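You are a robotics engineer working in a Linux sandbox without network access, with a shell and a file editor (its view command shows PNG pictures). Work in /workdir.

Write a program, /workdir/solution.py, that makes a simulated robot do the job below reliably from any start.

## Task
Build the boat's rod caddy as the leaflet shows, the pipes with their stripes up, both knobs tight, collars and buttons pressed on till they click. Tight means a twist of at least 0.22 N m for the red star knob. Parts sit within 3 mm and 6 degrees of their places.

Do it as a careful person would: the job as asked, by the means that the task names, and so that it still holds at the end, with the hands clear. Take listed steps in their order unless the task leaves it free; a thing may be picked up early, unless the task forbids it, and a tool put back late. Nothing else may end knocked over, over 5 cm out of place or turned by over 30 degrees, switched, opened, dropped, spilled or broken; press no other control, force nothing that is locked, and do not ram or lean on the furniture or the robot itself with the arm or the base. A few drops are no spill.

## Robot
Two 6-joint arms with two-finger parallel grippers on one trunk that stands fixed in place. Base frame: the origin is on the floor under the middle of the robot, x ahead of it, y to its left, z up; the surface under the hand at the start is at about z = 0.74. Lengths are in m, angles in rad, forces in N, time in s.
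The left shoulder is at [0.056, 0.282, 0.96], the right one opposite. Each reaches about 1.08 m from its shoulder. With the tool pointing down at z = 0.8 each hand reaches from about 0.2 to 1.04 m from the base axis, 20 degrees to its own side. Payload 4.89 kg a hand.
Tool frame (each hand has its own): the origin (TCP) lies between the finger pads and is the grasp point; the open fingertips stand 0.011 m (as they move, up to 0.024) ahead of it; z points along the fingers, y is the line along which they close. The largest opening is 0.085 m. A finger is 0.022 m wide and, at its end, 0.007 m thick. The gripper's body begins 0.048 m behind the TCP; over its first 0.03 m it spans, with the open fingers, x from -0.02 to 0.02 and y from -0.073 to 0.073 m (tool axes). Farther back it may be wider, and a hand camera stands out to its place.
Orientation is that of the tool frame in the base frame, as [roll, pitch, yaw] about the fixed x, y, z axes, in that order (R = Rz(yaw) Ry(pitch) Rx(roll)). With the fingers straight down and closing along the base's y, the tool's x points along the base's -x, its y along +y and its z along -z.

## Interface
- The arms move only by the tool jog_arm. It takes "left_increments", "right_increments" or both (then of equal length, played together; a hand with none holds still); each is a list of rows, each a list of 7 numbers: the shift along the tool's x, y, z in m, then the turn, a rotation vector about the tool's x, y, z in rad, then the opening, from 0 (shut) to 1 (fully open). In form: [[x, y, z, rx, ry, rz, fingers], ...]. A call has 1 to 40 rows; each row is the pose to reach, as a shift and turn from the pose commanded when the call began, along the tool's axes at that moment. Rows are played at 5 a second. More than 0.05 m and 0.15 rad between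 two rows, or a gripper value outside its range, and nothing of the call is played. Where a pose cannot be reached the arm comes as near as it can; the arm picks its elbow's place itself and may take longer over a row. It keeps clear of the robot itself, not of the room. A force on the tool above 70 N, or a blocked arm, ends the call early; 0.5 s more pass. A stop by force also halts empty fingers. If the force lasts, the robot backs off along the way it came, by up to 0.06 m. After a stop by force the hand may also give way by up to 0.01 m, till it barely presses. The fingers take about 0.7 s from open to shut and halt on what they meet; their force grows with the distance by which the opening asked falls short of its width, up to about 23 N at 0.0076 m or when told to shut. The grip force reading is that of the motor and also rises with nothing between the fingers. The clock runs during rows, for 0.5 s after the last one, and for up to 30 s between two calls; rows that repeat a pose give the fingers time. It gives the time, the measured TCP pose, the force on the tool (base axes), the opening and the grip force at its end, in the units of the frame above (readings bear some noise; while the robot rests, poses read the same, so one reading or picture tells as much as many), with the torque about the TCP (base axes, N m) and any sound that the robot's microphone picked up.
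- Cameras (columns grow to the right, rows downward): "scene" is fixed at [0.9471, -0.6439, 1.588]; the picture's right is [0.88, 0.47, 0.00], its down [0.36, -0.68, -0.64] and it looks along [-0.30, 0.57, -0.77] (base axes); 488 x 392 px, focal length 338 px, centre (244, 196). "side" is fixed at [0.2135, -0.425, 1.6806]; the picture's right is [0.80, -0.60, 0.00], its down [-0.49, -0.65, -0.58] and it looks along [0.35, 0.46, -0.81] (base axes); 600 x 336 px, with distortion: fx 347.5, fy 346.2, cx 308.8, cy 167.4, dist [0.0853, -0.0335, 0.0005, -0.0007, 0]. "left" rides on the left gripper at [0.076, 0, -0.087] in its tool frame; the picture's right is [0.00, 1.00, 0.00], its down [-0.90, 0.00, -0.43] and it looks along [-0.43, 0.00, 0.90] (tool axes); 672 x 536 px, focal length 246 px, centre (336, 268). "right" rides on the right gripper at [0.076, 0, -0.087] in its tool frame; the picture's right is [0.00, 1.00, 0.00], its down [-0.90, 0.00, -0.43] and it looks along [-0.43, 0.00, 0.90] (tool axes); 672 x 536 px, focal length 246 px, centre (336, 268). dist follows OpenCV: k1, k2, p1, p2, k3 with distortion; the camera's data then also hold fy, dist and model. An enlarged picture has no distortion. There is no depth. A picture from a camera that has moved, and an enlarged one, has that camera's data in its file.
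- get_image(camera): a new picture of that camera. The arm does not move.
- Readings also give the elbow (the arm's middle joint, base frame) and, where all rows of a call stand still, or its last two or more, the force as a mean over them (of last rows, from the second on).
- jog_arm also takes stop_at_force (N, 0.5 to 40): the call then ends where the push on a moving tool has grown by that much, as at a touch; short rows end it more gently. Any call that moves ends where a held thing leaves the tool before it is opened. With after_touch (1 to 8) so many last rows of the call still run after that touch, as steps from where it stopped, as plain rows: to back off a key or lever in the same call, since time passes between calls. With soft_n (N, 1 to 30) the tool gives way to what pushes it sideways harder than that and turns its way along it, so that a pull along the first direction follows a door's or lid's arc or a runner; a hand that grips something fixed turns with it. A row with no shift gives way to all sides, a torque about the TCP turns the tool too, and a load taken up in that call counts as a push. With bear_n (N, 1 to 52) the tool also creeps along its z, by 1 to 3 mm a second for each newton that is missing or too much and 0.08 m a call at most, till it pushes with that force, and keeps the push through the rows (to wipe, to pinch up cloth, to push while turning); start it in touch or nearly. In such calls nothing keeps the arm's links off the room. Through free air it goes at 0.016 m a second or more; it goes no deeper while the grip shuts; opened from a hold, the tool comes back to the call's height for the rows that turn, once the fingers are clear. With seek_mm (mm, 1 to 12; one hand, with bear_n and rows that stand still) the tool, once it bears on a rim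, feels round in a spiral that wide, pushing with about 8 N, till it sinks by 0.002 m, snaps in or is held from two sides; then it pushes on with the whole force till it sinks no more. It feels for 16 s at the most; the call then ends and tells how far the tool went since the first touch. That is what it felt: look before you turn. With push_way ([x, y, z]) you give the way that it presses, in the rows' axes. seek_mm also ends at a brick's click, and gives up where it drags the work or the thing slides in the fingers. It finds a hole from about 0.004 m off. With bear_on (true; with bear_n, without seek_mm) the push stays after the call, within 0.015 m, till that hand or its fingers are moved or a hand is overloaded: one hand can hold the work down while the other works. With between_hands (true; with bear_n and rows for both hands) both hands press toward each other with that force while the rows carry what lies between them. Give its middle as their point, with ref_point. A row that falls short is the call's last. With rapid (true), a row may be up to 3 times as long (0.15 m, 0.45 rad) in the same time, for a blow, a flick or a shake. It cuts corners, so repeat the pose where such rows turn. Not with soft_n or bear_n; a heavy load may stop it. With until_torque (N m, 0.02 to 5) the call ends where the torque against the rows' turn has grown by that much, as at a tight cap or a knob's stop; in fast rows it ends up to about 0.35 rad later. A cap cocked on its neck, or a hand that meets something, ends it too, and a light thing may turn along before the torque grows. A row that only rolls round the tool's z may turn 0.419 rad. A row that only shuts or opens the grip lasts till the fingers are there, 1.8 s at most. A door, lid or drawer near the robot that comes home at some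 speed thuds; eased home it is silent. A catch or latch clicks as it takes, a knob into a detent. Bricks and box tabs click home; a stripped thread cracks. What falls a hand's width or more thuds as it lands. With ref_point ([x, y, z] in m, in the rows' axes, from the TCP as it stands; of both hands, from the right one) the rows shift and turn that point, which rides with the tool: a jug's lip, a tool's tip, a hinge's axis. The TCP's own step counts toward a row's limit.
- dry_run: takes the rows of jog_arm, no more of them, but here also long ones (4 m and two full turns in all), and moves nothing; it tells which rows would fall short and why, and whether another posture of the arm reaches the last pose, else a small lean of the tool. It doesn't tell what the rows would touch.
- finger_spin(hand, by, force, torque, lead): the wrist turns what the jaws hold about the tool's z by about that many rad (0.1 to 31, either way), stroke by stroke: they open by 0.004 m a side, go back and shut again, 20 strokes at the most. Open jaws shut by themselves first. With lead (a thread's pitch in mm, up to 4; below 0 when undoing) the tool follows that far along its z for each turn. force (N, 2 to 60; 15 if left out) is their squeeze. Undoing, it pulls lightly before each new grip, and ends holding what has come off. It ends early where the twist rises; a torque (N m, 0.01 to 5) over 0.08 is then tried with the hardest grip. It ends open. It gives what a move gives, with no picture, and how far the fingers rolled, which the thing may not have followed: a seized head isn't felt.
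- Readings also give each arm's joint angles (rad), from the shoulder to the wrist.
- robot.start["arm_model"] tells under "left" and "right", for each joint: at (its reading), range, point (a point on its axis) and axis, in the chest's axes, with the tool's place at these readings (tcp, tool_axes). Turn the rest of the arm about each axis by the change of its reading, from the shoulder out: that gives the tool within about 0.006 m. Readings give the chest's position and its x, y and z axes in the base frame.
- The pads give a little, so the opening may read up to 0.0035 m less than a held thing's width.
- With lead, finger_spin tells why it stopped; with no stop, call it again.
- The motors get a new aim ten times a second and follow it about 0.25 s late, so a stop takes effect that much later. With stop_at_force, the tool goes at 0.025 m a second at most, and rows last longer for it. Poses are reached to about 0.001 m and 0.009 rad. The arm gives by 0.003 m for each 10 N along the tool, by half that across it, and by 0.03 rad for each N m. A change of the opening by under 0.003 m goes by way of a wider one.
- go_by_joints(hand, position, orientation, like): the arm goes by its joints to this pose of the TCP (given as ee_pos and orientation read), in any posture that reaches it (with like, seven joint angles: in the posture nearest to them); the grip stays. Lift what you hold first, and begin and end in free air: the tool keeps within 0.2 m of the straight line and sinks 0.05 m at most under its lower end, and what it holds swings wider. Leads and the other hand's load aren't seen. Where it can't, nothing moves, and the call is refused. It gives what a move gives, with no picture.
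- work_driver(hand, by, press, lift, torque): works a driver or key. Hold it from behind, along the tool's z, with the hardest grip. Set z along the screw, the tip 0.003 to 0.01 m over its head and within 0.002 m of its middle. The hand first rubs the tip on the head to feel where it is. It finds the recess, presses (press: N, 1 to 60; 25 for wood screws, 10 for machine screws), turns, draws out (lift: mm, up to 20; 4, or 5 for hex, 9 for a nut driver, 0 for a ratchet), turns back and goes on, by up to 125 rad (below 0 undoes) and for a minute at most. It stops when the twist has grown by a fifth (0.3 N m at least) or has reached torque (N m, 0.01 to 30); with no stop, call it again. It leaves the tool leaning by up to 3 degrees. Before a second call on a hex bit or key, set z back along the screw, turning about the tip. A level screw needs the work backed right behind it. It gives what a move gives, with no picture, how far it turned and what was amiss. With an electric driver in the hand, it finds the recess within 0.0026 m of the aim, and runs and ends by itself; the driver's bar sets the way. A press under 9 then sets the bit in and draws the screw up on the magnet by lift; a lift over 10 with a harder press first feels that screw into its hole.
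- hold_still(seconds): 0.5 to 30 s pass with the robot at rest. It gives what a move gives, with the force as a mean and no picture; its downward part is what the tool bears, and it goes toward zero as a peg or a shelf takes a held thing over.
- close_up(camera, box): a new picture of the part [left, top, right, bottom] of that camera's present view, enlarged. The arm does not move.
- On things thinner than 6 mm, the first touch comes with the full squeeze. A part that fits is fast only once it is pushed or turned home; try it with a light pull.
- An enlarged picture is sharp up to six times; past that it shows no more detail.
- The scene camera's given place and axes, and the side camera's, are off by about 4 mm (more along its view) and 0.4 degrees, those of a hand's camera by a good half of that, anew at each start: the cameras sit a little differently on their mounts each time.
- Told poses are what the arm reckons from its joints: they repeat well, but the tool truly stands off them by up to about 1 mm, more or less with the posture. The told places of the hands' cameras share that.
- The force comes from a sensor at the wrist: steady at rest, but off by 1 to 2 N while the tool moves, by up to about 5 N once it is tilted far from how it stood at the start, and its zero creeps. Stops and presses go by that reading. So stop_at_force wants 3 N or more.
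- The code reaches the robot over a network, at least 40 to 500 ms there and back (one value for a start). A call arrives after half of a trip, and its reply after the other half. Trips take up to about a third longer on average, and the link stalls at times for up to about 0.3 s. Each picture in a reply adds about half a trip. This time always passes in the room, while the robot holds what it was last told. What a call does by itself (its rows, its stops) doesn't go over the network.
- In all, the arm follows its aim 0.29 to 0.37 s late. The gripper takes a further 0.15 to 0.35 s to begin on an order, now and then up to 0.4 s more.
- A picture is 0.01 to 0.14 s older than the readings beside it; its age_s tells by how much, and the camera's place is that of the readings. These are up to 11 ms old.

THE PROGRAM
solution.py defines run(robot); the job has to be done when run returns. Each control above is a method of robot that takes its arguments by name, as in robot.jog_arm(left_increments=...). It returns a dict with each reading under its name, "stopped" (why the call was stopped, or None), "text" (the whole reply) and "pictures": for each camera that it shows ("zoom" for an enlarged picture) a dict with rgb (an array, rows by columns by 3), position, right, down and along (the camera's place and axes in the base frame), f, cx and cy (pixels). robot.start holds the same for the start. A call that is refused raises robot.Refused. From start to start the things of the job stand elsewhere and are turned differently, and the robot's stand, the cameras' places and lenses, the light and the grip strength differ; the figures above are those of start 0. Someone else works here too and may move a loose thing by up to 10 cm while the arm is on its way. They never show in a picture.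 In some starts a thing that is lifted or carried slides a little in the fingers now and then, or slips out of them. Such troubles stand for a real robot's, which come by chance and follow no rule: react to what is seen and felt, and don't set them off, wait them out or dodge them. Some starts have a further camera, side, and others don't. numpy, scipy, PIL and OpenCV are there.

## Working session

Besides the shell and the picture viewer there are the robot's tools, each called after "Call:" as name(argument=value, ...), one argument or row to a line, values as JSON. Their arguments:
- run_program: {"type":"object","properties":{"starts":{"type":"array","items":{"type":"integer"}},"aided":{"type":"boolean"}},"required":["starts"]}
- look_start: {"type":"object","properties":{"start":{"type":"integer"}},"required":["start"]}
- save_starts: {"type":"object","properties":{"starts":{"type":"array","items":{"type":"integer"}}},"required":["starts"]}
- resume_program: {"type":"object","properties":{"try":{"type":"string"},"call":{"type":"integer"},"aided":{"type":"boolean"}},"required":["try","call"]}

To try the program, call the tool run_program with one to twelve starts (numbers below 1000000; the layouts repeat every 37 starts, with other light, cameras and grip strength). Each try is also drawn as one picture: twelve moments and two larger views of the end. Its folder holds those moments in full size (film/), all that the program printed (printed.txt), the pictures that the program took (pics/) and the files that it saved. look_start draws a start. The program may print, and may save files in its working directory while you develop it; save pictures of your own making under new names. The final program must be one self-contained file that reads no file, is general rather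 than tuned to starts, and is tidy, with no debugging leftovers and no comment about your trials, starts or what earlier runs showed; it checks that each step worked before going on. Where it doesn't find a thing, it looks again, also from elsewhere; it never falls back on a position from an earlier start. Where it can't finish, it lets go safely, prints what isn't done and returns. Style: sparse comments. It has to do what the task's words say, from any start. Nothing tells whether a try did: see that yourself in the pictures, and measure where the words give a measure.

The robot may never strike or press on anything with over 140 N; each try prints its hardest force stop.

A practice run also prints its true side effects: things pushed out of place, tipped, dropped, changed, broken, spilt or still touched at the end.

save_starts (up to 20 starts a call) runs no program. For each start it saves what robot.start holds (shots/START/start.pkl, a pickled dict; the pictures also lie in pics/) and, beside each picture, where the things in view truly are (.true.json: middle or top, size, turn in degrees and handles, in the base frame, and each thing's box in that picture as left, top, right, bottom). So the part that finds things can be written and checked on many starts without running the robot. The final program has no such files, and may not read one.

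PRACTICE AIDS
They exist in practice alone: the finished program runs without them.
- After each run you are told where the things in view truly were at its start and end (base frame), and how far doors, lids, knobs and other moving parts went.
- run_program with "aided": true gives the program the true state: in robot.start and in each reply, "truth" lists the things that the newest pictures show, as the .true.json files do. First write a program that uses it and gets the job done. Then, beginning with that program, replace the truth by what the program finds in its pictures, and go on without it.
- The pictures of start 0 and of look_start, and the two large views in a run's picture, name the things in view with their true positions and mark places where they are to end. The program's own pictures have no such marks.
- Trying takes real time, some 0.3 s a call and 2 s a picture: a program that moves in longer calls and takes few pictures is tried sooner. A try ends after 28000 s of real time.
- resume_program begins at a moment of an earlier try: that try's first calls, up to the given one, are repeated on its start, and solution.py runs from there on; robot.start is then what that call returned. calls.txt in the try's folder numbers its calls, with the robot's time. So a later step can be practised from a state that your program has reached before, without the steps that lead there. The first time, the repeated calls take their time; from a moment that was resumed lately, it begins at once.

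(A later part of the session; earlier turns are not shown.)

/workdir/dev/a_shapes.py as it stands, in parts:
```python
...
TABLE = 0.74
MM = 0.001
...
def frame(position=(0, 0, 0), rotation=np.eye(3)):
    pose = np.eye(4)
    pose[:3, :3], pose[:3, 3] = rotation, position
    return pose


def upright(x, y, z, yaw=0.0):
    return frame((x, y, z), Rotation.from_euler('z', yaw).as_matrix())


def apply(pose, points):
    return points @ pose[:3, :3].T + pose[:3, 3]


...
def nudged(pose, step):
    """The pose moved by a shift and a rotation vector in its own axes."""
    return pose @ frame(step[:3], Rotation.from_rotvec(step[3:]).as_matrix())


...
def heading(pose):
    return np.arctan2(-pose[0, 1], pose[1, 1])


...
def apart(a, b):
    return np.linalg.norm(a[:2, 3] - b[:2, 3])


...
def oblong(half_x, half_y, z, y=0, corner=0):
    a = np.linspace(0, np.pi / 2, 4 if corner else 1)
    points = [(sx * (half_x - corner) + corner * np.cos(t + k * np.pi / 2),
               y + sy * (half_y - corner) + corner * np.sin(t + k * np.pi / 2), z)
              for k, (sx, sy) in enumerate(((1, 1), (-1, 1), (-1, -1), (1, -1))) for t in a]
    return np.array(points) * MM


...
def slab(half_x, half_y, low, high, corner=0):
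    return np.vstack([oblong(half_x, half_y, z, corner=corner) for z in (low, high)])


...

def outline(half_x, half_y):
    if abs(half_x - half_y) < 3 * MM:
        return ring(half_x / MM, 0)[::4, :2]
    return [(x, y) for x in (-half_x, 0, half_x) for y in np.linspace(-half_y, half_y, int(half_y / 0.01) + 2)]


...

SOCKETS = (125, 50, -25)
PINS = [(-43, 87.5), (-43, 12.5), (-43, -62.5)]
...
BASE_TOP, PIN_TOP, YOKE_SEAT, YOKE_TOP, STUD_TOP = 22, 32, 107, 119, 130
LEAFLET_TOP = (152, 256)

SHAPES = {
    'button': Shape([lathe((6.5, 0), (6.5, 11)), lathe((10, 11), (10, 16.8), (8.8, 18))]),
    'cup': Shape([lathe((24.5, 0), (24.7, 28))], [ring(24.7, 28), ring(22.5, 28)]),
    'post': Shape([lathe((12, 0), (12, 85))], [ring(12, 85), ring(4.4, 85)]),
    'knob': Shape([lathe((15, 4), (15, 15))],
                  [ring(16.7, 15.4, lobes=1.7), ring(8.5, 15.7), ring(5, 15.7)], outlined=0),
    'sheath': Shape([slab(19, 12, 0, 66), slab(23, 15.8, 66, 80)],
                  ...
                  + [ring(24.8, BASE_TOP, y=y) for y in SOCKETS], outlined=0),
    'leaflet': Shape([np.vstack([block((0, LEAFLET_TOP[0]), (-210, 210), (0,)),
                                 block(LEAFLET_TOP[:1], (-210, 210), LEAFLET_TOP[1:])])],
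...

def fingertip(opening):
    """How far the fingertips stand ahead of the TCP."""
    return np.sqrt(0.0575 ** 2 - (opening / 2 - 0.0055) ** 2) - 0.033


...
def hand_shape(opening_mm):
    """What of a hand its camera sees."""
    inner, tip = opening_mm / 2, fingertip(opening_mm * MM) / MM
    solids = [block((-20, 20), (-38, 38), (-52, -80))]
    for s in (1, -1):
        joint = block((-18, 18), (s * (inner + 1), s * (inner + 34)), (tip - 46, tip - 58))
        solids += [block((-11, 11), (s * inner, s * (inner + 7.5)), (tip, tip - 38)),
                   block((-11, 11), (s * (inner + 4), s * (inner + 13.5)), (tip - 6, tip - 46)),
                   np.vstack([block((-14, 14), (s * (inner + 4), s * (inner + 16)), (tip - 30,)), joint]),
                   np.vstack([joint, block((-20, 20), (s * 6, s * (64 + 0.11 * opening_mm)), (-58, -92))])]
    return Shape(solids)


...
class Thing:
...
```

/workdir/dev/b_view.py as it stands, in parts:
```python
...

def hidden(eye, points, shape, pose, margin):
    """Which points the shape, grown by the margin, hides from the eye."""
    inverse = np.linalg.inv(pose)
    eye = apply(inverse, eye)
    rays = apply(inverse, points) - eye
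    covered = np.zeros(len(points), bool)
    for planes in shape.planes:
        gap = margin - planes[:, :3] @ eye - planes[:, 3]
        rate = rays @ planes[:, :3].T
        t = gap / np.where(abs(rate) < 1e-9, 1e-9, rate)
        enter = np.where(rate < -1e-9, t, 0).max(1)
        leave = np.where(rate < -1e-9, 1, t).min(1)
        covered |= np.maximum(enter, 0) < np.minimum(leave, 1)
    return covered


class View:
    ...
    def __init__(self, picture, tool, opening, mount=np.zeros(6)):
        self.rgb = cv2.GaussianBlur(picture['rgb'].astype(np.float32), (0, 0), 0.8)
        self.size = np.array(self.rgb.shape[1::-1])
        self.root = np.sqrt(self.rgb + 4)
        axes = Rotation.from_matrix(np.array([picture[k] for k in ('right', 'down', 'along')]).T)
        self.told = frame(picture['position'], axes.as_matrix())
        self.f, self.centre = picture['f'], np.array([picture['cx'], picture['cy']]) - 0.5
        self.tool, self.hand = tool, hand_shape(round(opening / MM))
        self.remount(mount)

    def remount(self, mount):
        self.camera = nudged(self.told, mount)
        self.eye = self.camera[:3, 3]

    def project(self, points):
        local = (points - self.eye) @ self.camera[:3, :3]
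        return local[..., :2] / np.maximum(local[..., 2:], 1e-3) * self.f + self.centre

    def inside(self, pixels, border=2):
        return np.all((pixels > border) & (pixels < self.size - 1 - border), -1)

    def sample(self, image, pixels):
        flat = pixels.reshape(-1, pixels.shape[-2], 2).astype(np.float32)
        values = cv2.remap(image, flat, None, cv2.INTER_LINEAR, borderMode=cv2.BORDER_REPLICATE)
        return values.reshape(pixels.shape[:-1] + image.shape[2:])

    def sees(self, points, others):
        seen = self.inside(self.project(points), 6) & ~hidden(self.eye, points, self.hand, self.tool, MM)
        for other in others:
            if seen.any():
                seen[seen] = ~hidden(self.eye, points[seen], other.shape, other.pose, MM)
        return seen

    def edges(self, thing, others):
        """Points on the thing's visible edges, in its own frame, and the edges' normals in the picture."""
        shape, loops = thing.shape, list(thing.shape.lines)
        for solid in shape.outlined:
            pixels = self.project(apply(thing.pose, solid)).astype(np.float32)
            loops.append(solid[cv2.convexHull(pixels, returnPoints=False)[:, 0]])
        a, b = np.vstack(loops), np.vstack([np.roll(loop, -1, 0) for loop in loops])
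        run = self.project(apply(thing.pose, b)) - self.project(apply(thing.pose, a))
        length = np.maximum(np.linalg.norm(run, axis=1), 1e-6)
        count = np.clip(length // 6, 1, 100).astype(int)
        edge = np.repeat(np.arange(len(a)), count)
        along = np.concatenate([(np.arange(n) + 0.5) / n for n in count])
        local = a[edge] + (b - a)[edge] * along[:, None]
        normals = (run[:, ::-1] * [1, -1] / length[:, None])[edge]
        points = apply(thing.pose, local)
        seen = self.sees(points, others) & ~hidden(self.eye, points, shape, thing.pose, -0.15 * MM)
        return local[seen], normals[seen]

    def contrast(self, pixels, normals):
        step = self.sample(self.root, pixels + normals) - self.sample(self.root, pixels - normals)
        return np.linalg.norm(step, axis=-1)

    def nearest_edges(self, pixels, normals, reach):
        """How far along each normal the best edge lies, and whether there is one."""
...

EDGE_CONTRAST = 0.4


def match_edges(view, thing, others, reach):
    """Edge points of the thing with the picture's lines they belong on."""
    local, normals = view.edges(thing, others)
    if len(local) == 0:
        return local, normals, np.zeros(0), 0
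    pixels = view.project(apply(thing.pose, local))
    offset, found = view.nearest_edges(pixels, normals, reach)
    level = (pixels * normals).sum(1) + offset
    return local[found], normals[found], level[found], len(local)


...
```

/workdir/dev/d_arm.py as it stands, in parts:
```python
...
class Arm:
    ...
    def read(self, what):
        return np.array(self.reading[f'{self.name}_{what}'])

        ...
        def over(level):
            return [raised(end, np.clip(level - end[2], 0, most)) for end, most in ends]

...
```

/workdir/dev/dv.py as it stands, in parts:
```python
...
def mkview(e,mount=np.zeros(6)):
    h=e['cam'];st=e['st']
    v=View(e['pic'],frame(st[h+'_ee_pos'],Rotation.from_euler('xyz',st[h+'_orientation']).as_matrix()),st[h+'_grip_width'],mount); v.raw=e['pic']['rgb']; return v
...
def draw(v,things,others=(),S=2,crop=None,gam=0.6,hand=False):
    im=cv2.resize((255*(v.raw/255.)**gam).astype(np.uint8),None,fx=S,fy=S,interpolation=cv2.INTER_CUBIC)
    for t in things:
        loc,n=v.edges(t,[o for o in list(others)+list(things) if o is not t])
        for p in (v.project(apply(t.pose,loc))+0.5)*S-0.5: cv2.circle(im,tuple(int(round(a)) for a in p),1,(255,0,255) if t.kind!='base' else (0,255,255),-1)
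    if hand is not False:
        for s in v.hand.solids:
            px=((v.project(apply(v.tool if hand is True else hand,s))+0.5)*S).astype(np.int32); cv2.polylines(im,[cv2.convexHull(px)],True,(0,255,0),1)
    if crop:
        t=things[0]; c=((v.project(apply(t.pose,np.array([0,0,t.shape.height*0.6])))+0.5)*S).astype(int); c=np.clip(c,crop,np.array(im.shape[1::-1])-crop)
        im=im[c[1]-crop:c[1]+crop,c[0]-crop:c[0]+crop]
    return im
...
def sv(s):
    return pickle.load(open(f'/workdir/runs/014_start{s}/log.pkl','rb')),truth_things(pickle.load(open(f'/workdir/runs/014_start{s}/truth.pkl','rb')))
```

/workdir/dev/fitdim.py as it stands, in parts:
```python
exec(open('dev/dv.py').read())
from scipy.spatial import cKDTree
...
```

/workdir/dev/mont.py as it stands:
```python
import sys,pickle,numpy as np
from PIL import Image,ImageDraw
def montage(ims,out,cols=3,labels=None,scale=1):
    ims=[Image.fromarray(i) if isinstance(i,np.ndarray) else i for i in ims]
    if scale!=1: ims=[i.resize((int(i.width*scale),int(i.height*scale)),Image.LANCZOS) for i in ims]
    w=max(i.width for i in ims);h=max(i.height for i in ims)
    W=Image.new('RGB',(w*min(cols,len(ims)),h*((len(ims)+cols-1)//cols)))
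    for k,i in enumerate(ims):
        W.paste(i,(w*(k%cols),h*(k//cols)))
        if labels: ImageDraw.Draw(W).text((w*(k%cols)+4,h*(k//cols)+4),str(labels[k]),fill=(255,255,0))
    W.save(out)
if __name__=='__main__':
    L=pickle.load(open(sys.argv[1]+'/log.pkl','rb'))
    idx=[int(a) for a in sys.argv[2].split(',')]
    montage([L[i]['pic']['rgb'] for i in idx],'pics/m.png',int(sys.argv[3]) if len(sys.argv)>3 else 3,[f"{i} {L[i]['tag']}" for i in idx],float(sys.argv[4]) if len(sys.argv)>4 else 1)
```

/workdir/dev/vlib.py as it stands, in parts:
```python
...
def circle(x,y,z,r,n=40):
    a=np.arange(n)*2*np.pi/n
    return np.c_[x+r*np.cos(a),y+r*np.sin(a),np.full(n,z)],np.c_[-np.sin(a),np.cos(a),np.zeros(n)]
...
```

View /workdir/pics/m.png

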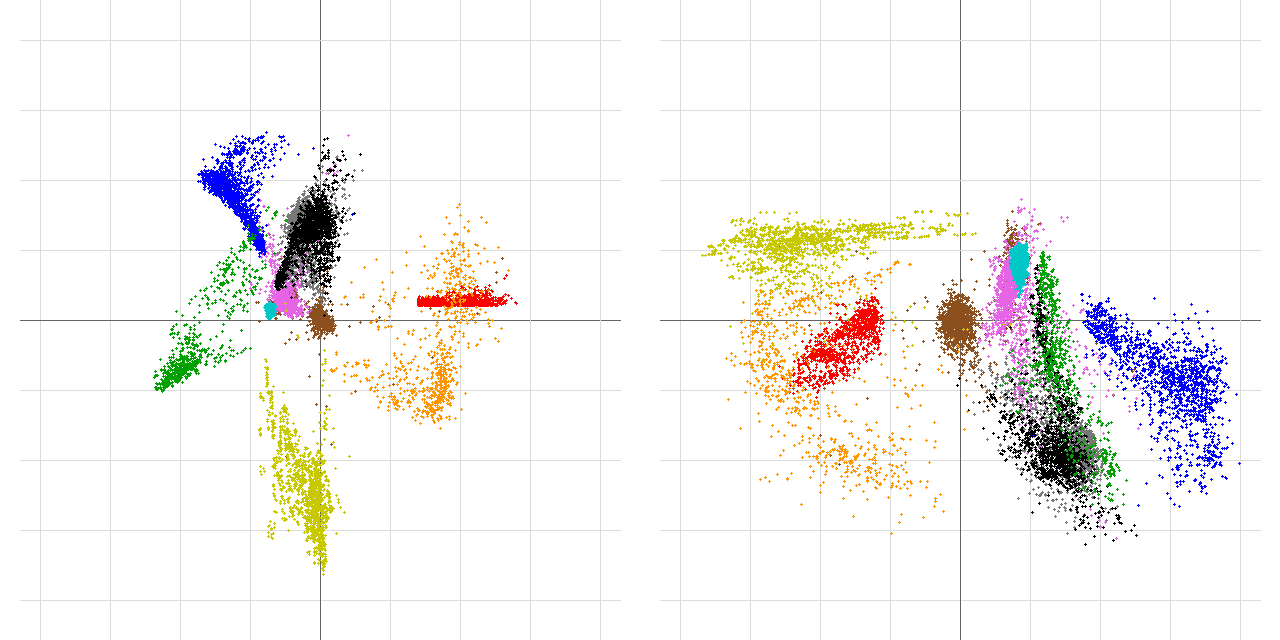

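```bash
cd /workdir; python3 - <<'E'
s=open('dev/a_shapes.py').read()
a=s.index("def outline(half_x"); b=s.index("SOCKETS = ")
s=s[:a]+'''def around(points, margin, pitch):
    """Points at even steps round the outline that the points have from above, set out by the margin."""
    corners = points[ConvexHull(points[:, :2]).vertices, :2]
    sides = np.roll(corners, -1, 0) - corners
    lengths = np.linalg.norm(sides, axis=1)
    count = max(int(lengths.sum() / pitch), 10)
    way = (np.arange(count) + 0.5) / count * lengths.sum()
    k = np.searchsorted(np.cumsum(lengths), way)
    along = sides[k] / lengths[k, None]
    return corners[k] + along * (way - (np.cumsum(lengths) - lengths)[k])[:, None] + margin * along[:, ::-1] * [1, -1]


def layers(outline, heights):
    return np.array([(x, y, z) for z in heights for x, y in outline])


class Shape:
    """Convex solids, and closed lines drawn on them. A flat thing is seen by its lines alone."""

    def __init__(self, colour, solids, lines=(), flat=False):
        self.colour, self.solids, self.lines = colour, solids, lines
        self.outlined = () if flat else solids
        self.planes = [np.unique(ConvexHull(s).equations.round(6), axis=0) for s in solids]
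        self.points = np.vstack(solids)
        self.height = self.points[:, 2].max()
        self.radius = np.hypot(*self.points[:, :2].T).max()
        skin = []
        for solid in solids[:1] if flat else solids:
            low, high = solid[:, 2].min(), solid[:, 2].max()
            heights = [high] if flat else np.arange(high - MM, low + 4 * MM, -0.022)
            skin.append(layers(around(solid, -3.5 * MM, 0.02), heights))
        self.skin = np.vstack(skin)
        centres = layers(around(self.points, -4 * MM, 0.014), np.arange(6 * MM, self.height, 0.012))
        self.balls = np.c_[centres, np.full(len(centres), 6 * MM)]


'''+s[b:]
for k,c in dict(button='yellow',cup='blue',post='black',knob='red',sheath='green',lure='orange',pipe='pale',collar='black',yoke='pale',base='pale').items():
    s=s.replace(f"'{k}': Shape(",f"'{k}': Shape('{c}', ")
s=s.replace("outlined=0","flat=True").replace("return Shape(solids)","return Shape('black', solids)")
a=s.index("    'leaflet': Shape"); b=s.index("def fingertip")
s=s[:a]+"    'leaflet': Shape('pale', [slab(148.5, 210, 0, 7)], [oblong(148.5, 210, 7)], flat=True),\n}\n\n\n"+s[b:]
s=s.replace("LEAFLET_TOP = (152, 256)\n","")
open('dev/a_shapes.py','w').write(s)

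s=open('dev/b_view.py').read()
s=s[:s.index("def match_edges")]
s=s.replace("""        self.remount(mount)

    def remount""","""        self.remount(mount)

    def name_colours(self, table):
        \"\"\"Gives each pixel the nearest of the colours, which are reckoned from the table's.\"\"\"
        red, green, blue = np.log((self.rgb + 4) / (table + 4)).transpose(2, 0, 1)
        dark = np.maximum(-green, 0)
        tint = np.dstack([red - green - 0.08 * dark, blue - green - 0.22 * dark, 0.2 * green])
        self.colours = np.argmin([((tint - c) ** 2).sum(2) for c in COLOURS.values()], 0).astype(np.uint8)

    def colours_at(self, points):
        column, row = np.clip(self.project(points).round(), 0, self.size - 1).astype(int).T
        return self.colours[row, column]

    def remount""")
s=s.replace("""        for other in others:
            if seen.any():
                seen[seen] = ~hidden(self.eye, points[seen], other.shape, other.pose, MM)
        return seen
""","""        pixels = self.project(points)
        for other in others if seen.any() else ():
            box = self.project(other.points())
            behind = seen & np.all((pixels > box.min(0) - 4) & (pixels < box.max(0) + 4), 1)
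            if behind.any():
                seen[behind] = ~hidden(self.eye, points[behind], other.shape, other.pose, 0.3 * MM)
        return seen
""")
s=s.replace("Points on the thing's visible edges, in its own frame, and","Points on the thing's visible edges, and")
s=s.replace("""        local = a[edge] + (b - a)[edge] * along[:, None]
""","""        points = apply(thing.pose, a[edge] + (b - a)[edge] * along[:, None])
""").replace("        points = apply(thing.pose, local)\n","")
s=s.replace("""        seen = self.sees(points, others) & ~hidden(self.eye, points, shape, thing.pose, -0.15 * MM)
        return local[seen], normals[seen]""","""        seen = self.sees(points, [other for other in others if other is not thing])
        seen[seen] = ~hidden(self.eye, points[seen], shape, thing.pose, -0.15 * MM)
        return points[seen], normals[seen]""")
s=s.replace("EDGE_CONTRAST = 0.4\n\n\n","")
s=s.replace("def hidden(eye","""COLOURS = {'table': (0, -0.01, -0.01), 'shade': (-0.05, -0.05, -0.16), 'pale': (-0.14, 0.05, 0.03),
           'black': (-0.12, 0.13, -0.17), 'blue': (-0.32, 0.35, -0.08), 'green': (-0.47, -0.15, -0.06),
           'yellow': (-0.03, -0.45, 0.05), 'orange': (0.38, -0.26, -0.06), 'red': (0.4, 0.03, -0.02)}
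EDGE_CONTRAST = 0.4


def hidden(eye""")
s+='''def match_edges(view, things, others, reach):
    """Edge points of the things with the picture's lines that they belong on, and how many were sought."""
    points, normals = map(np.vstack, zip(*(view.edges(thing, others) for thing in things)))
    if len(points) == 0:
        return points, normals, np.zeros(0), 0
    pixels = view.project(points)
    offset, found = view.nearest_edges(pixels, normals, reach)
    level = (pixels * normals).sum(1) + offset
    return points[found], normals[found], level[found], len(points)


def misfit(view, match, move):
    points, normals, level, _ = match
    return (view.project(apply(move, points)) * normals).sum(1) - level


def softened(errors, scale):
    return np.sign(errors) * scale * np.sqrt(np.log1p((errors / scale) ** 2))


def move_about(pivot, step):
    return nudged(pivot, step) @ np.linalg.inv(pivot)


def grid(x=None, y=None, z=None, roll=None, pitch=None, yaw=None):
    """All steps within the given (extent, pitch) of each freedom."""
    ticks = [np.arange(-round(a[0] / a[1]), round(a[0] / a[1]) + 1) * a[1] if a else [0.0]
             for a in (x, y, z, roll, pitch, yaw)]
    return np.array(list(itertools.product(*ticks)))


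def search(views, things, others, pivot, steps):
    """Moves the things by that step about the pivot which lays their edges best on the pictures'."""
    turns = Rotation.from_rotvec(steps[:, 3:]).as_matrix()
    score = np.zeros(len(steps))
    for view in views:
        points, normals = map(np.vstack, zip(*(view.edges(thing, others) for thing in things)))
        every = len(points) // 120 + 1
        local, normals = apply(np.linalg.inv(pivot), points[::every]), normals[::every]
        if len(local):
            moved = apply(pivot, local @ turns.transpose(0, 2, 1) + steps[:, None, :3])
            score += every * np.sqrt(np.minimum(view.contrast(view.project(moved), 1.5 * normals), 3)).sum(1)
    move = move_about(pivot, steps[np.argmax(score)])
    for thing in things:
        thing.pose = move @ thing.pose


def refine(views, things, others, pivot, spread, reaches=(3, 2, 1.5)):
    """Fits the things as one body to the edges, each freedom about the pivot held back by its spread.
    Returns the share of their visible edges that match."""
    starts, spread = [thing.pose for thing in things], np.asarray(spread, float)
    free, x = np.diag(spread)[spread > 0], np.zeros(np.count_nonzero(spread))
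    for reach in reaches:
        matches = [match_edges(view, things, others, reach) for view in views]
        back = np.linalg.inv(move_about(pivot, x @ free))

        def errors(x):
            move = move_about(pivot, x @ free) @ back
            return np.concatenate([misfit(view, match, move) for view, match in zip(views, matches)])

        x = least_squares(lambda x: np.r_[softened(errors(x), reach / 3), x], x, max_nfev=8).x
        for thing, start in zip(things, starts):
            thing.pose = move_about(pivot, x @ free) @ start
    return np.sum(abs(errors(x)) < 1.2) / max(20, sum(match[3] for match in matches))


def colour_share(views, thing, others):
    """How much of the thing's visible skin has its colour; None if too little is visible."""
    points, others = apply(thing.pose, thing.shape.skin), [other for other in others if other is not thing]
    colours = np.concatenate([view.colours_at(points[view.sees(points, others)]) for view in views])
    if len(colours) < 0.5 * len(points):
        return None
    return np.mean(colours == list(COLOURS).index(thing.shape.colour))
'''
open('dev/b_view.py','w').write(s)
s=open('dev/dv.py').read()
s=s.replace("loc,n=v.edges(t,[o for o in list(others)+list(things) if o is not t])","loc,n=v.edges(t,list(others)+list(things))").replace("v.project(apply(t.pose,loc))","v.project(loc)")
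open('dev/dv.py','w').write(s)
E
cat > dev/c_find.py <<'E'


# ---------------------------------------------------------------- finding things

PITCH = 0.004
AREA = np.stack(np.meshgrid(np.arange(0.36, 1.36, PITCH), np.arange(-0.62, 0.92, PITCH), indexing='ij'), -1)
ON_TABLE = (0.003, 0.003, 0, 0, 0, 0.05)


def resting(kind, lean, level=TABLE, roll=0.0):
    """The pose of a thing that rests at the origin, turned about its axis and then leant over."""
    turn = Rotation.from_euler('zy', [roll, lean]).as_matrix()
    points = SHAPES[kind].points @ turn.T
    middle = (points.min(0) + points.max(0)) / 2 if lean else np.zeros(3)
    return frame((-middle[0], -middle[1], level - points[:, 2].min()), turn)


def footing(thing):
    """The upright frame under a thing's middle."""
    x, y, _ = apply(thing.pose, np.array([0, 0, thing.shape.height / 2]))
    return upright(x, y, thing.points()[:, 2].min(), heading(thing.pose))


def stands(thing):
    return thing.pose[2, 2] > 0.95


class Census:
    """What colours several views show at each place over the table."""

    def __init__(self, views):
        self.views, self.layers = views, {}

    def share(self, colour, z):
        level = round((z - TABLE) / 0.006)
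        if level not in self.layers:
            counts = np.zeros((len(COLOURS) + 1, AREA[..., 0].size), np.float32)
            points = np.c_[AREA.reshape(-1, 2), np.full(counts.shape[1], TABLE + 0.006 * level)]
            for view in self.views:
                shown = np.flatnonzero(view.inside(view.project(points)))
                counts[view.colours_at(points[shown]), shown] += 1
            self.layers[level] = (counts[:-1] / np.maximum(counts[:-1].sum(0), 1)).reshape(-1, *AREA.shape[:2])
        return self.layers[level][list(COLOURS).index(colour)]

    def cover(self, colours, points):
        """For each place, how much of the points, moved there, lies on one of the colours."""
        total = np.zeros(AREA.shape[:2], np.float32)
        for (x, y, z), colour in itertools.product(points, colours):
            total += np.roll(self.share(colour, z), (-round(x / PITCH), -round(y / PITCH)), (0, 1))
        return total / len(points)

    def places(self, kind, rest, yaws, count):
        """The poses at which a thing's colour best stands out from around it."""
        shape, scores = SHAPES[kind], []
        for yaw in yaws:
            pose = upright(0, 0, 0, yaw) @ rest
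            points = apply(pose, shape.points)
            halo = layers(around(points, 0.01, 0.03), [points[:, 2].min()])
            scores.append(self.cover([shape.colour], apply(pose, shape.skin))
                          * (1 - self.cover([shape.colour], halo)))
        best, turn = np.max(scores, 0), np.argmax(scores, 0)
        for _ in range(count):
            at = np.unravel_index(np.argmax(best), best.shape)
            if best[at] > 0.12:
                yield upright(*AREA[at], 0, yaws[turn[at]]) @ rest
            best[np.linalg.norm(AREA - AREA[at], axis=2) < 0.028] = 0


def track(views, thing, others, within=0.006):
    """Fits a resting thing afresh. Returns how well the pictures bear it out, from 0 to 1."""
    far = (within, within / 5)
    turn = {'knob': (0.63, 0.09), 'sheath': (0.2, 0.05)}.get(thing.kind)
    if not stands(thing) or thing.shape.radius > 0.1:
        turn = (within / max(thing.shape.radius, thing.shape.height / 2),) * np.array([1, 0.25])
        turn = tuple(turn)
    search(views, [thing], others, footing(thing), grid(far, far, yaw=turn))
    edges = refine(views, [thing], others, footing(thing), ON_TABLE if turn else ON_TABLE[:5] + (0,))
    return edges * min(1, 0.2 + (colour_share(views, thing, others) or 0))


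def overlaps(thing, others):
    inner = apply(thing.pose, thing.shape.skin)
    return any(np.mean(np.any([(apply(np.linalg.inv(other.pose), inner) @ p[:, :3].T + p[:, 3]).max(1) < 0
                               for p in other.shape.planes], 0)) > 0.05 for other in others)


def find(census, kind, count, known, rests):
    """Up to so many more things of a kind, each in one of the rests (pose, yaws)."""
    trials = []
    for rest, yaws in rests:
        for pose in census.places(kind, rest, yaws, 2 * COUNTS.get(kind, 1) + 1):
            for flip in (0, np.pi) if SHAPES[kind].radius > 0.1 or abs(rest[2, 2]) < 0.5 else (0,):
                thing = Thing(kind, pose)
                thing.pose = move_about(footing(thing), np.r_[0, 0, 0, 0, 0, flip]) @ pose
                if not overlaps(thing, known):
                    views = sorted(census.views, key=lambda view: -len(view.edges(thing, known)[0]))[:5]
                    trials.append((track(views, thing, known), thing))
    found = []
    for quality, thing in sorted(trials, key=lambda trial: -trial[0]):
        DEBUG(kind, quality, thing)
        if quality > BORNE_OUT and len(found) < count and not overlaps(thing, known + found):
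            found.append(thing)
    return found


BORNE_OUT = 0.35
COUNTS = {'base': 1, 'yoke': 1, 'pipe': 3, 'post': 2, 'sheath': 1, 'lure': 1, 'cup': 3, 'collar': 3,
          'knob': 2, 'button': 3}


def standing(kind):
    if kind == 'leaflet':
        return [(resting(kind, -1.03), np.arange(-0.6, 0.61, 0.04))]
    step = {'base': 0.04, 'yoke': 0.04, 'sheath': 0.26}.get(kind, np.pi)
    return [(resting(kind, 0), np.arange(-np.pi / 2, np.pi / 2, step))]
E
cat > dev/t.py <<'E'
exec(open('dev/dv.py').read())
import time
G=np.array([(x,y,.74) for x in np.arange(.62,1.0,.01) for y in np.arange(-.3,.6,.01)])
ims=[]
for s in [int(a) for a in sys.argv[1:]]:
    L,T=sv(s); V=[]; t0=time.time()
    for cam in('left','right'):
        vs=[mkview(e) for e in L if e['cam']==cam]
        tab=np.median(np.vstack([v.sample(v.rgb,v.project(G[v.sees(G,[])])) for v in vs[:3]]),0)
        for v in vs: v.name_colours(tab)
        V+=vs
    C=Census(V); known=[]; out=''
    for k in ['base','yoke','leaflet']+list(COUNTS)[2:]:
        Q=[]; DEBUG=lambda k,q,t:Q.append(round(float(q),2))
        f=find(C,k,COUNTS.get(k,1),known,standing(k)); known+=f
        e=[min([apart(a.pose,t.pose) for a in f]+[9]) for t in T if t.kind==k]
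        out+=f"\n  {k} {Q[:6]} err {np.round(max(e+[0])*1e3,1)} {time.time()-t0:.0f}s"
    print(s,out); ims+=[draw(V[2],known,S=1)]
pal=np.array([(140,90,60),(70,45,30),(230,230,230),(0,0,0),(0,0,255),(0,160,0),(255,255,0),(255,140,0),(255,0,0)],np.uint8)
montage(ims+[pal[V[2].colours]],'pics/m.png',3)
E
python3 dev/t.py 2 10
```

```text
2 
  base [0.53, 0.35, 0.29, 0.22, 0.18, 0.16] err 0.0 2s
  yoke [0.89, 0.55, 0.4, 0.32, 0.32, 0.29] err 2.5 4s
  leaflet [0.08, 0.07, 0.07, 0.03, 0.02, 0.02] err 0.0 6s
  pipe [0.86, 0.76, 0.38, 0.37, 0.33, 0.26] err 88.8 7s
  post [0.52, 0.25, 0.19, 0.14, 0.09] err 300.3 7s
  sheath [0.39, 0.22, 0.19] err 3.5 7s
  lure [0.65, 0.22, 0.07] err 3.0 7s
  cup [0.71, 0.66, 0.59, 0.09, 0.06, 0.02] err 3.0 8s
  collar [0.65, 0.65, 0.52, 0.24, 0.2, 0.18] err 2.5 8s
  knob [0.46, 0.4, 0.11, 0.1, 0.1] err 0.0 9s
  button [0.68, 0.65, 0.47] err 1.2 9s
10 
  base [0.66, 0.54, 0.48, 0.41, 0.38, 0.35] err 0.0 3s
  yoke [0.59, 0.45, 0.15, 0.15, 0.15, 0.15] err 0.9 4s
  leaflet [0.07, 0.05, 0.04, 0.03, 0.02, 0.02] err 0.0 6s
  pipe [0.61, 0.39, 0.33, 0.31, 0.31, 0.25] err 198.9 7s
  post [0.61, 0.28, 0.28, 0.23, 0.09] err 266.7 7s
  sheath [0.46, 0.1, 0.08] err 2.8 8s
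  lure [0.63, 0.15, 0.14] err 1.2 8s
  cup [0.89, 0.61, 0.54, 0.1, 0.1, 0.09] err 3.6 8s
  collar [0.59, 0.59, 0.55, 0.23, 0.15, 0.13] err 3.3 9s
  knob [0.59, 0.56, 0.2, 0.12, 0.07] err 0.0 9s
  button [0.52, 0.49, 0.42] err 3.3 10s
```

View /workdir/pics/m.png

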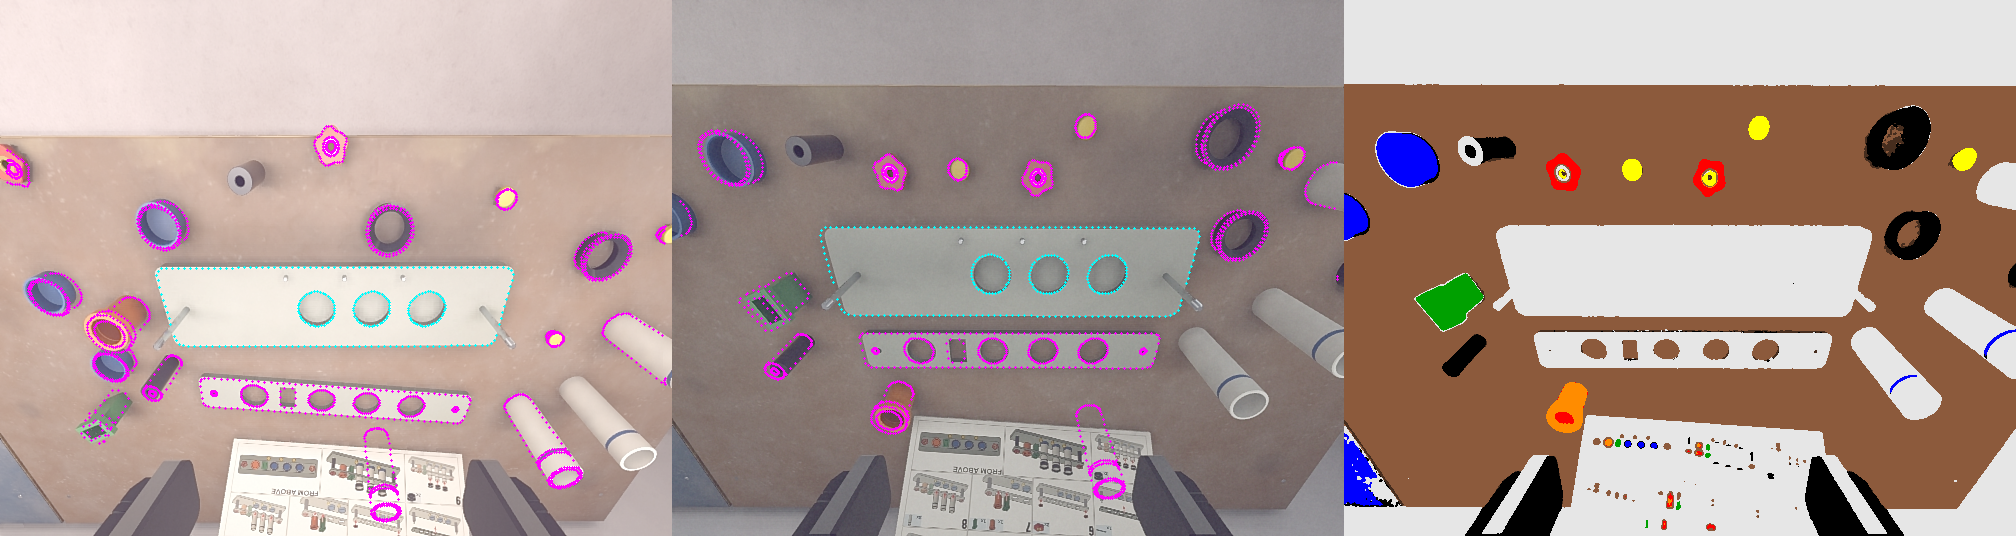

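```bash
cd /workdir; python3 - <<'E'
s=open('dev/c_find.py').read()
s=s.replace('''    """What colours several views show at each place over the table."""

    def __init__(self, views):
        self.views, self.layers = views, {}
''','''    """What colours several views show at each place over the table, where nothing known is in the way."""

    def __init__(self, views, known):
        self.views, self.layers = views, {}
        self.pictures = [view.colours.copy() for view in views]
        for view, picture in zip(views, self.pictures):
            for shape, pose in [(view.hand, view.tool)] + [(thing.shape, thing.pose) for thing in known]:
                for solid in shape.solids:
                    points = apply(pose, solid)
                    if ((points - view.eye) @ view.camera[:3, 2]).min() > 0.005:
                        cv2.fillConvexPoly(picture, cv2.convexHull(view.project(points).astype(np.int32)), len(COLOURS))
''')
s=s.replace('''            for view in self.views:
                shown = np.flatnonzero(view.inside(view.project(points)))
                counts[view.colours_at(points[shown]), shown] += 1
            self.layers[level] = (counts[:-1] / np.maximum(counts[:-1].sum(0), 1)).reshape(-1, *AREA.shape[:2])
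''','''            for view, picture in zip(self.views, self.pictures):
                pixels = view.project(points)
                shown = np.flatnonzero(view.inside(pixels))
                column, row = pixels[shown].round().astype(int).T
                counts[picture[row, column], shown] += 1
            self.layers[level] = (counts[:-1] / (counts[:-1].sum(0) + 0.2)).reshape(-1, *AREA.shape[:2])
''')
s=s.replace("* (1 - self.cover([shape.colour], halo)))","* (0.1 + self.cover(['table', 'shade'], halo)))")
s=s.replace("def find(census, kind, count, known, rests):","def find(views, kind, count, known, rests):").replace("    trials = []\n","    census, trials = Census(views, known), []\n")
s=s.replace('''                    views = sorted(census.views, key=lambda view: -len(view.edges(thing, known)[0]))[:5]
                    trials.append((track(views, thing, known), thing))''','''                    best = sorted(views, key=lambda view: -len(view.edges(thing, known)[0]))[:6]
                    trials.append((track(best, thing, known, 0.01), thing))''')
s=s.replace("far = (within, within / 5)","far = (within, within / 6)")
s+='''

def calibrate(arms_views, boards):
    """Fits how the cameras sit on the hands, together with the boards' places. Returns the mounts."""
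    starts = [board.pose for board in boards]
    count = 6 * len(arms_views)
    spread = np.r_[np.tile([0.002] * 3 + [0.004] * 3, len(arms_views)), np.tile([0.01, 0.01, 0.05], len(boards))]

    def arrange(x):
        for views, mount in zip(arms_views, (x * spread)[:count].reshape(-1, 6)):
            for view in views:
                view.remount(mount)
        for board, start, (a, b, turn) in zip(boards, starts, (x * spread)[count:].reshape(-1, 3)):
            board.pose = nudged(start, np.r_[a, b, 0, 0, 0, turn])

    x = np.zeros(len(spread))
    for reach in (6, 4, 3, 2, 1.5):
        matches = [(view, board, np.linalg.inv(board.pose), match_edges(view, [board], boards, reach))
                   for views in arms_views for view in views for board in boards]

        def residuals(x):
            arrange(x)
            errors = np.concatenate([misfit(view, match, board.pose @ back) for view, board, back, match in matches])
            return np.r_[softened(errors, reach / 3), x]

        x = least_squares(residuals, x, max_nfev=6).x
        arrange(x)
    return (x * spread)[:count].reshape(-1, 6)
'''
open('dev/c_find.py','w').write(s)
s=open('dev/t.py').read()
s=s.replace("C=Census(V); ","").replace("find(C,","find(V,")
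s=s.replace("        e=[min","        if k=='yoke': out+=str(calibrate([V[:6],V[6:]],known).ravel()*1e3)+str(known[0].pose[:2,3]*1e3)+str(round(heading(known[0].pose),4))\n        if k=='leaflet': ims.append(draw(V[2],[QT[0]],S=1))\n        e=[min")
s=s.replace("Q=[]; DEBUG=lambda k,q,t:Q.append(round(float(q),2))","Q=[];QT=[]; DEBUG=lambda k,q,t:(Q.append(round(float(q),2)),QT.append(t))").replace("montage(ims+[pal[V[2].colours]],'pics/m.png',3)","montage(ims,'pics/m.png',4,scale=.7)")
open('dev/t.py','w').write(s)
E
python3 dev/t.py 2 10
```

```text
2 
  base [0.6, 0.51, 0.48, 0.45, 0.32, 0.28] err 0.0 3s[ 1.54  0.35  3.14 -0.05  1.71  2.18  1.45 -0.23 -2.14  2.52 -1.21  0.35][820.73 142.51]-0.0016
  yoke [0.77, 0.48, 0.41, 0.35, 0.31, 0.3] err 0.8 6s
  leaflet [0.19, 0.11, 0.07, 0.04, 0.04, 0.03] err 0.0 9s
  pipe [0.96, 0.92, 0.38, 0.36, 0.32, 0.24] err 86.6 11s
  post [0.95, 0.2, 0.19, 0.15, 0.13] err 299.2 12s
  sheath [0.96, 0.3, 0.29] err 1.5 12s
  lure [0.94, 0.21, 0.19] err 1.1 13s
  cup [0.84, 0.67, 0.63, 0.14, 0.12, 0.12] err 2.6 14s
  collar [0.75, 0.71, 0.63, 0.27, 0.24, 0.21] err 3.2 14s
  knob [0.59, 0.55, 0.22, 0.16, 0.12] err 0.0 16s
  button [0.81, 0.73, 0.63] err 2.1 16s
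10 
  base [0.68, 0.53, 0.47, 0.4, 0.38, 0.34] err 0.0 3s[-0.37  0.69 -6.71  1.52 -4.23 -1.67  0.06 -1.6  -2.22  0.45  0.74  2.43][769.48 142.56]0.0001
  yoke [0.6, 0.46, 0.38, 0.36, 0.31, 0.3] err 0.8 6s
  leaflet [0.07, 0.06, 0.06, 0.05, 0.05, 0.05] err 0.0 9s
  pipe [0.99, 0.38, 0.36, 0.3, 0.26, 0.25] err 145.7 11s
  post [0.94, 0.6, 0.23, 0.17, 0.14] err 1.8 12s
  sheath [0.92, 0.26, 0.12] err 1.4 13s
  lure [0.93, 0.36, 0.11] err 1.5 14s
  cup [0.89, 0.88, 0.78, 0.19, 0.17, 0.15] err 1.1 15s
  collar [0.86, 0.79, 0.72, 0.25, 0.22, 0.17] err 1.1 16s
  knob [0.79, 0.65, 0.21, 0.13, 0.13] err 0.0 17s
  button [0.76, 0.64, 0.57] err 1.3 18s
```

View /workdir/pics/m.png

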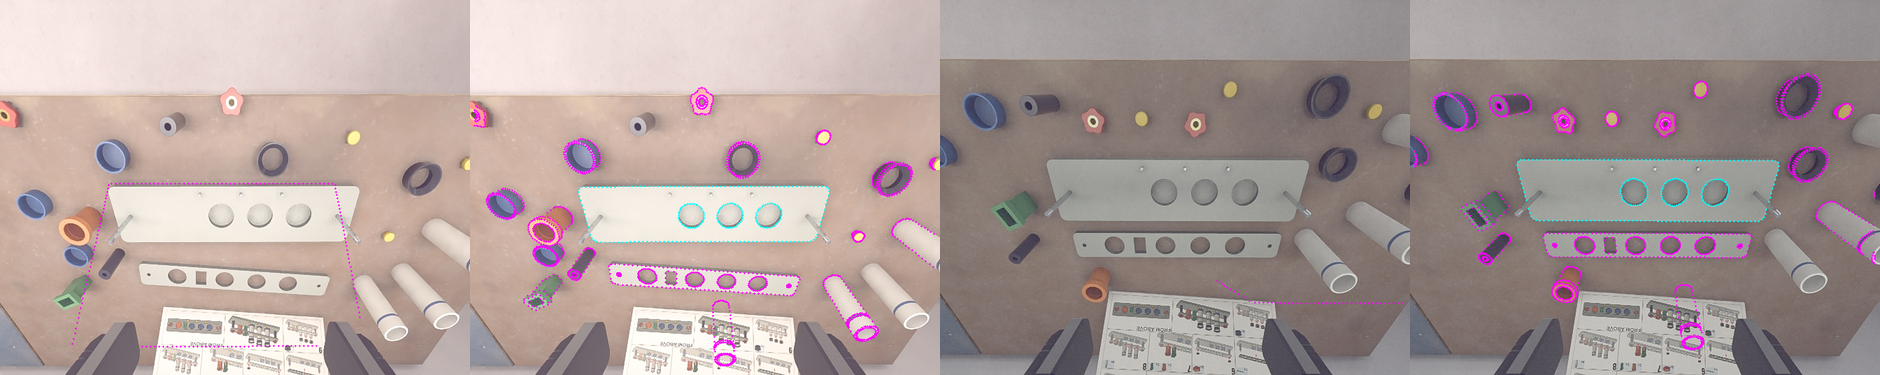

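```bash
cd /workdir; python3 - <<'E'
s=open('dev/c_find.py').read()
s=s.replace("    def share(self, colour, z):\n","    def counts(self, z):\n")
s=s.replace('''            self.layers[level] = (counts[:-1] / (counts[:-1].sum(0) + 0.2)).reshape(-1, *AREA.shape[:2])
        return self.layers[level][list(COLOURS).index(colour)]
''','''            counts[-1] = counts[:-1].sum(0)
            self.layers[level] = counts.reshape(-1, *AREA.shape[:2])
        return self.layers[level]
''')
s=s.replace('''        total = np.zeros(AREA.shape[:2], np.float32)
        for (x, y, z), colour in itertools.product(points, colours):
            total += np.roll(self.share(colour, z), (-round(x / PITCH), -round(y / PITCH)), (0, 1))
        return total / len(points)
''','''        wanted = [list(COLOURS).index(colour) for colour in colours] + [-1]
        total = sum(np.roll(self.counts(z)[wanted], (-round(x / PITCH), -round(y / PITCH)), (1, 2))
                    for x, y, z in points)
        return total[:-1].sum(0) / (total[-1] + 0.3 * len(points))
''').replace("counts = np.zeros((len(COLOURS) + 1, AREA[..., 0].size), np.float32)","counts = np.zeros((len(COLOURS) + 1, AREA[..., 0].size), np.int16)")
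open('dev/c_find.py','w').write(s)
E
cat > dev/t2.py <<'E'
exec(open('dev/dv.py').read())
G=np.array([(x,y,.74) for x in np.arange(.62,1.0,.01) for y in np.arange(-.3,.6,.01)])
DEBUG=lambda *a:0
ims=[]
for s in (2,10):
    L,T=sv(s); V=[]
    for cam in('left','right'):
        vs=[mkview(e) for e in L if e['cam']==cam]
        tab=np.median(np.vstack([v.sample(v.rgb,v.project(G[v.sees(G,[])])) for v in vs[:3]]),0)
        for v in vs: v.name_colours(tab)
        V+=vs
    known=[]
    for k in('base','yoke'): known+=find(V,k,1,known,standing(k))
    calibrate([V[:6],V[6:]],known)
    C=Census(V,known)
    for k in('leaflet','pipe','post'):
        rest=standing(k)[0][0]; sh=SHAPES[k]; pts=apply(rest,sh.points); halo=layers(around(pts,.01,.03),[pts[:,2].min()])
        a=C.cover([sh.colour],apply(rest,sh.skin)); b=C.cover(['table','shade'],halo)
        im=(np.dstack([a,b,a*(0.1+b)/1.1])*255).astype(np.uint8).copy()
        for t in T:
            if t.kind==k: cv2.circle(im,(int((t.pose[1,3]+.62)/PITCH),int((t.pose[0,3]-.36)/PITCH)),6,(0,0,0))
        ims.append(im)
montage(ims,'pics/m.png',3,scale=1.3)
E
python3 dev/t2.py
```

```text
(no output)
```

View /workdir/pics/m.png

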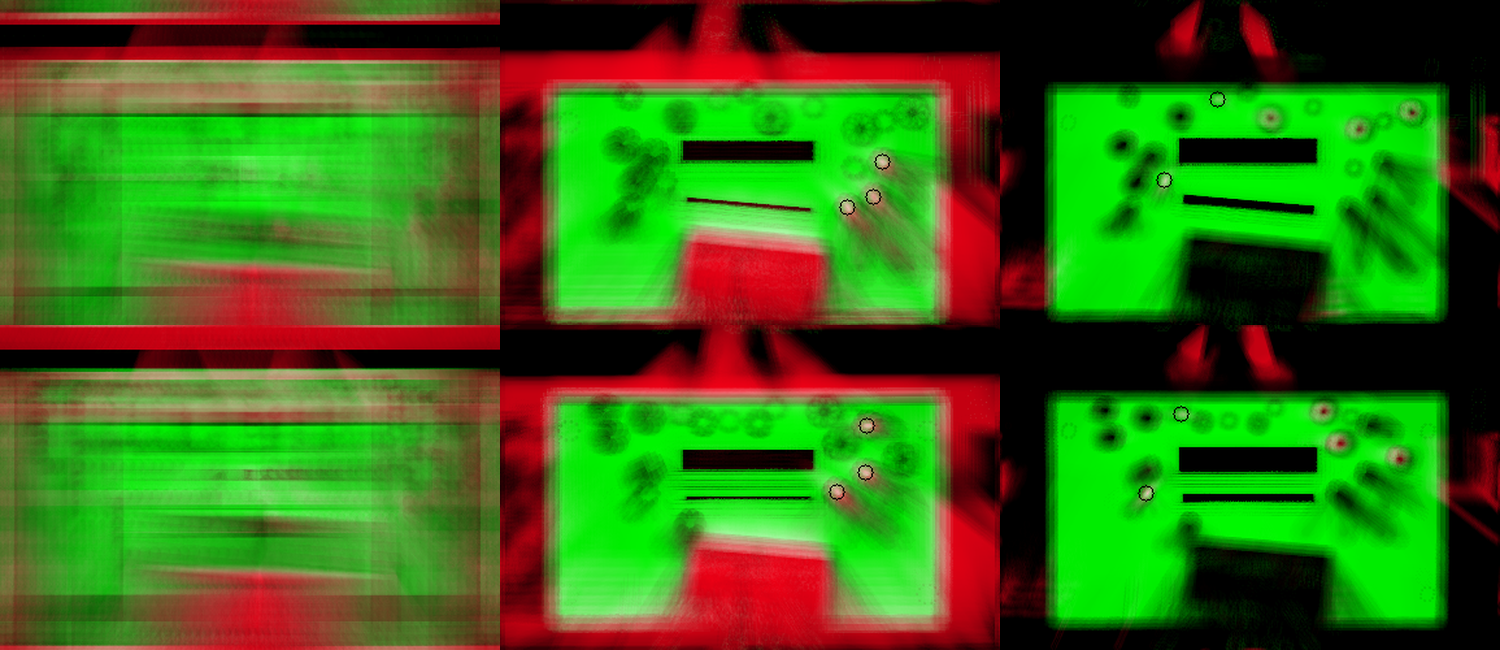

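```bash
cd /workdir; python3 - <<'E'
s=open('dev/c_find.py').read()
s=s.replace("""self.cover([shape.colour], apply(pose, shape.skin))
""","""self.cover([shape.colour], apply(pose, shape.skin)) ** 4
""").replace("if best[at] > 0.12:","if best[at] > 0.002:")
s=s.replace("""COUNTS = {'base': 1, 'yoke': 1, 'pipe': 3, 'post': 2, 'sheath': 1, 'lure': 1, 'cup': 3, 'collar': 3,
          'knob': 2, 'button': 3}""","""COUNTS = {'base': 1, 'yoke': 1, 'leaflet': 1, 'pipe': 3, 'sheath': 1, 'lure': 1, 'cup': 3, 'collar': 3,
          'post': 2, 'knob': 2, 'button': 3}""").replace("2 * COUNTS.get(kind, 1) + 1","count + 4")
open('dev/c_find.py','w').write(s)
s=open('dev/t.py').read()
s=s.replace("['base','yoke','leaflet']+list(COUNTS)[2:]","COUNTS").replace("        if k=='leaflet': ims.append(draw(V[2],[QT[0]],S=1))\n","")
s=s.replace("""f"\\n  {k} {Q[:6]} err {np.round(max(e+[0])*1e3,1)} {time.time()-t0:.0f}s\"""","""f" {k} {min(Q[:COUNTS[k]])}/{(Q+[0])[COUNTS[k]]} e{np.round(max(e+[0])*1e3,1)};\"""")
s=s.replace("out+=str(calibrate([V[:6],V[6:]],known).ravel()*1e3)+str(known[0].pose[:2,3]*1e3)+str(round(heading(known[0].pose),4))","calibrate([V[:6],V[6:]],known); out+=str(known[0].pose[:2,3]*1e3)+str([round(heading(t.pose),3).item() for t in known])")
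open('dev/t.py','w').write(s)
E
python3 dev/t.py 2 10 0 1 3 5 6 8 12 14 15 19
```

```text
2  base 0.6/0.46 e0.0;[820.73 142.51][-0.002, -0.088] yoke 0.77/0.48 e0.8; leaflet 0.84/0.67 e0.0; pipe 0.92/0.08 e1.4; sheath 0.96/0.3 e1.5; lure 0.94/0.23 e1.1; cup 0.55/0.15 e2.7; collar 0.65/0.26 e3.2; post 0.28/0.22 e299.2; knob 0.55/0 e0.0; button 0.62/0 e2.1;
10  base 0.68/0.47 e0.0;[769.48 142.56][0.0, 0.0] yoke 0.6/0.46 e0.8; leaflet 0.89/0.74 e0.0; pipe 0.98/0.06 e1.2; sheath 0.92/0.26 e1.4; lure 0.93/0.27 e1.5; cup 0.77/0.14 e1.1; collar 0.72/0.21 e1.1; post 0.6/0.18 e1.8; knob 0.65/0.21 e0.0; button 0.57/0 e1.3;
0  base 0.57/0.49 e0.0;[720.52  41.91][-0.0, 0.001] yoke 0.77/0.49 e0.5; leaflet 0.81/0.73 e0.0; pipe 0.93/0.21 e0.7; sheath 0.95/0.2 e1.2; lure 0.98/0.3 e0.8; cup 0.77/0.13 e2.3; collar 0.73/0.28 e1.2; post 0.97/0.36 e0.8; knob 0.65/0.15 e0.0; button 0.65/0.0 e0.8;
1  base 0.57/0.45 e0.0;[719.32  91.26][-0.003, 0.017] yoke 0.65/0.44 e1.3; leaflet 0.91/0.71 e0.0; pipe 0.86/0.18 e1.3; sheath 0.88/0.38 e1.5; lure 0.94/0.22 e1.2; cup 0.64/0.19 e3.0; collar 0.79/0.28 e1.7; post 0.17/0.13 e9000.0; knob 0.61/0.27 e0.0; button 0.68/0 e0.8;
3  base 0.65/0.55 e0.0;[720.26 191.52][0.002, -0.01] yoke 0.68/0.41 e0.2; leaflet 0.91/0.74 e0.0; pipe 0.15/0.12 e111.3; sheath 0.88/0.29 e1.3; lure 0.87/0.15 e0.6; cup 0.6/0.14 e1.7; collar 0.77/0.41 e1.0; post 0.47/0.42 e339.4; knob 0.56/0.15 e0.0; button 0.62/0 e0.7;
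5  base 0.63/0.56 e0.0;[720.71  90.98][-0.001, 0.007] yoke 0.67/0.49 e0.9; leaflet 0.81/0.65 e0.0; pipe 0.72/0.22 e1.3; sheath 0.93/0.33 e0.7; lure 0.93/0.16 e0.6; cup 0.81/0.13 e0.8; collar 0.74/0.24 e1.7; post 0.59/0.28 e1.0; knob 0.85/0.24 e0.0; button 0.65/0 e1.4;
6  base 0.2/0.16 e0.0;[950.18 153.73][-0.03] yoke 0.69/0.44 e0.9; leaflet 0.84/0.63 e0.0; pipe 0.93/0.14 e0.8; sheath 0.84/0.49 e0.6; lure 0.91/0.37 e0.4; cup 0.51/0.13 e5.2; collar 0.67/0.33 e1.0; post 0.68/0.32 e1.0; knob 0.62/0.26 e0.0; button 0.59/0 e0.9;
8  base 0.61/0.4 e0.0;[770.83  92.08][0.0, -0.009] yoke 0.8/0.49 e0.9; leaflet 0.85/0.67 e0.0; pipe 0.88/0.08 e1.2; sheath 0.95/0.32 e1.2; lure 0.94/0.17 e1.7; cup 0.63/0.13 e2.1; collar 0.66/0.31 e1.2; post 0.71/0.24 e1.3; knob 0.46/0.25 e0.0; button 0.52/0 e1.5;
12  base 0.66/0.5 e0.0;[719.18 191.85][0.001, 0.003] yoke 0.66/0.42 e1.6; leaflet 0.83/0.7 e0.0; pipe 0.14/0.13 e416.4; sheath 0.9/0.2 e0.6; lure 0.75/0.14 e0.5; cup 0.65/0.14 e4.8; collar 0.67/0.26 e1.5; post 0.34/0.28 e482.2; knob 0.62/0.23 e0.0; button 0.42/0 e1.2;Traceback (most recent call last):
  File "/workdir/dev/t.py", line 18, in <module>
    out+=f" {k} {min(Q[:COUNTS[k]])}/{(Q+[0])[COUNTS[k]]} e{np.round(max(e+[0])*1e3,1)};"
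                                      ~~~~~~~^^^^^^^^^^^
IndexError: list index out of range
```

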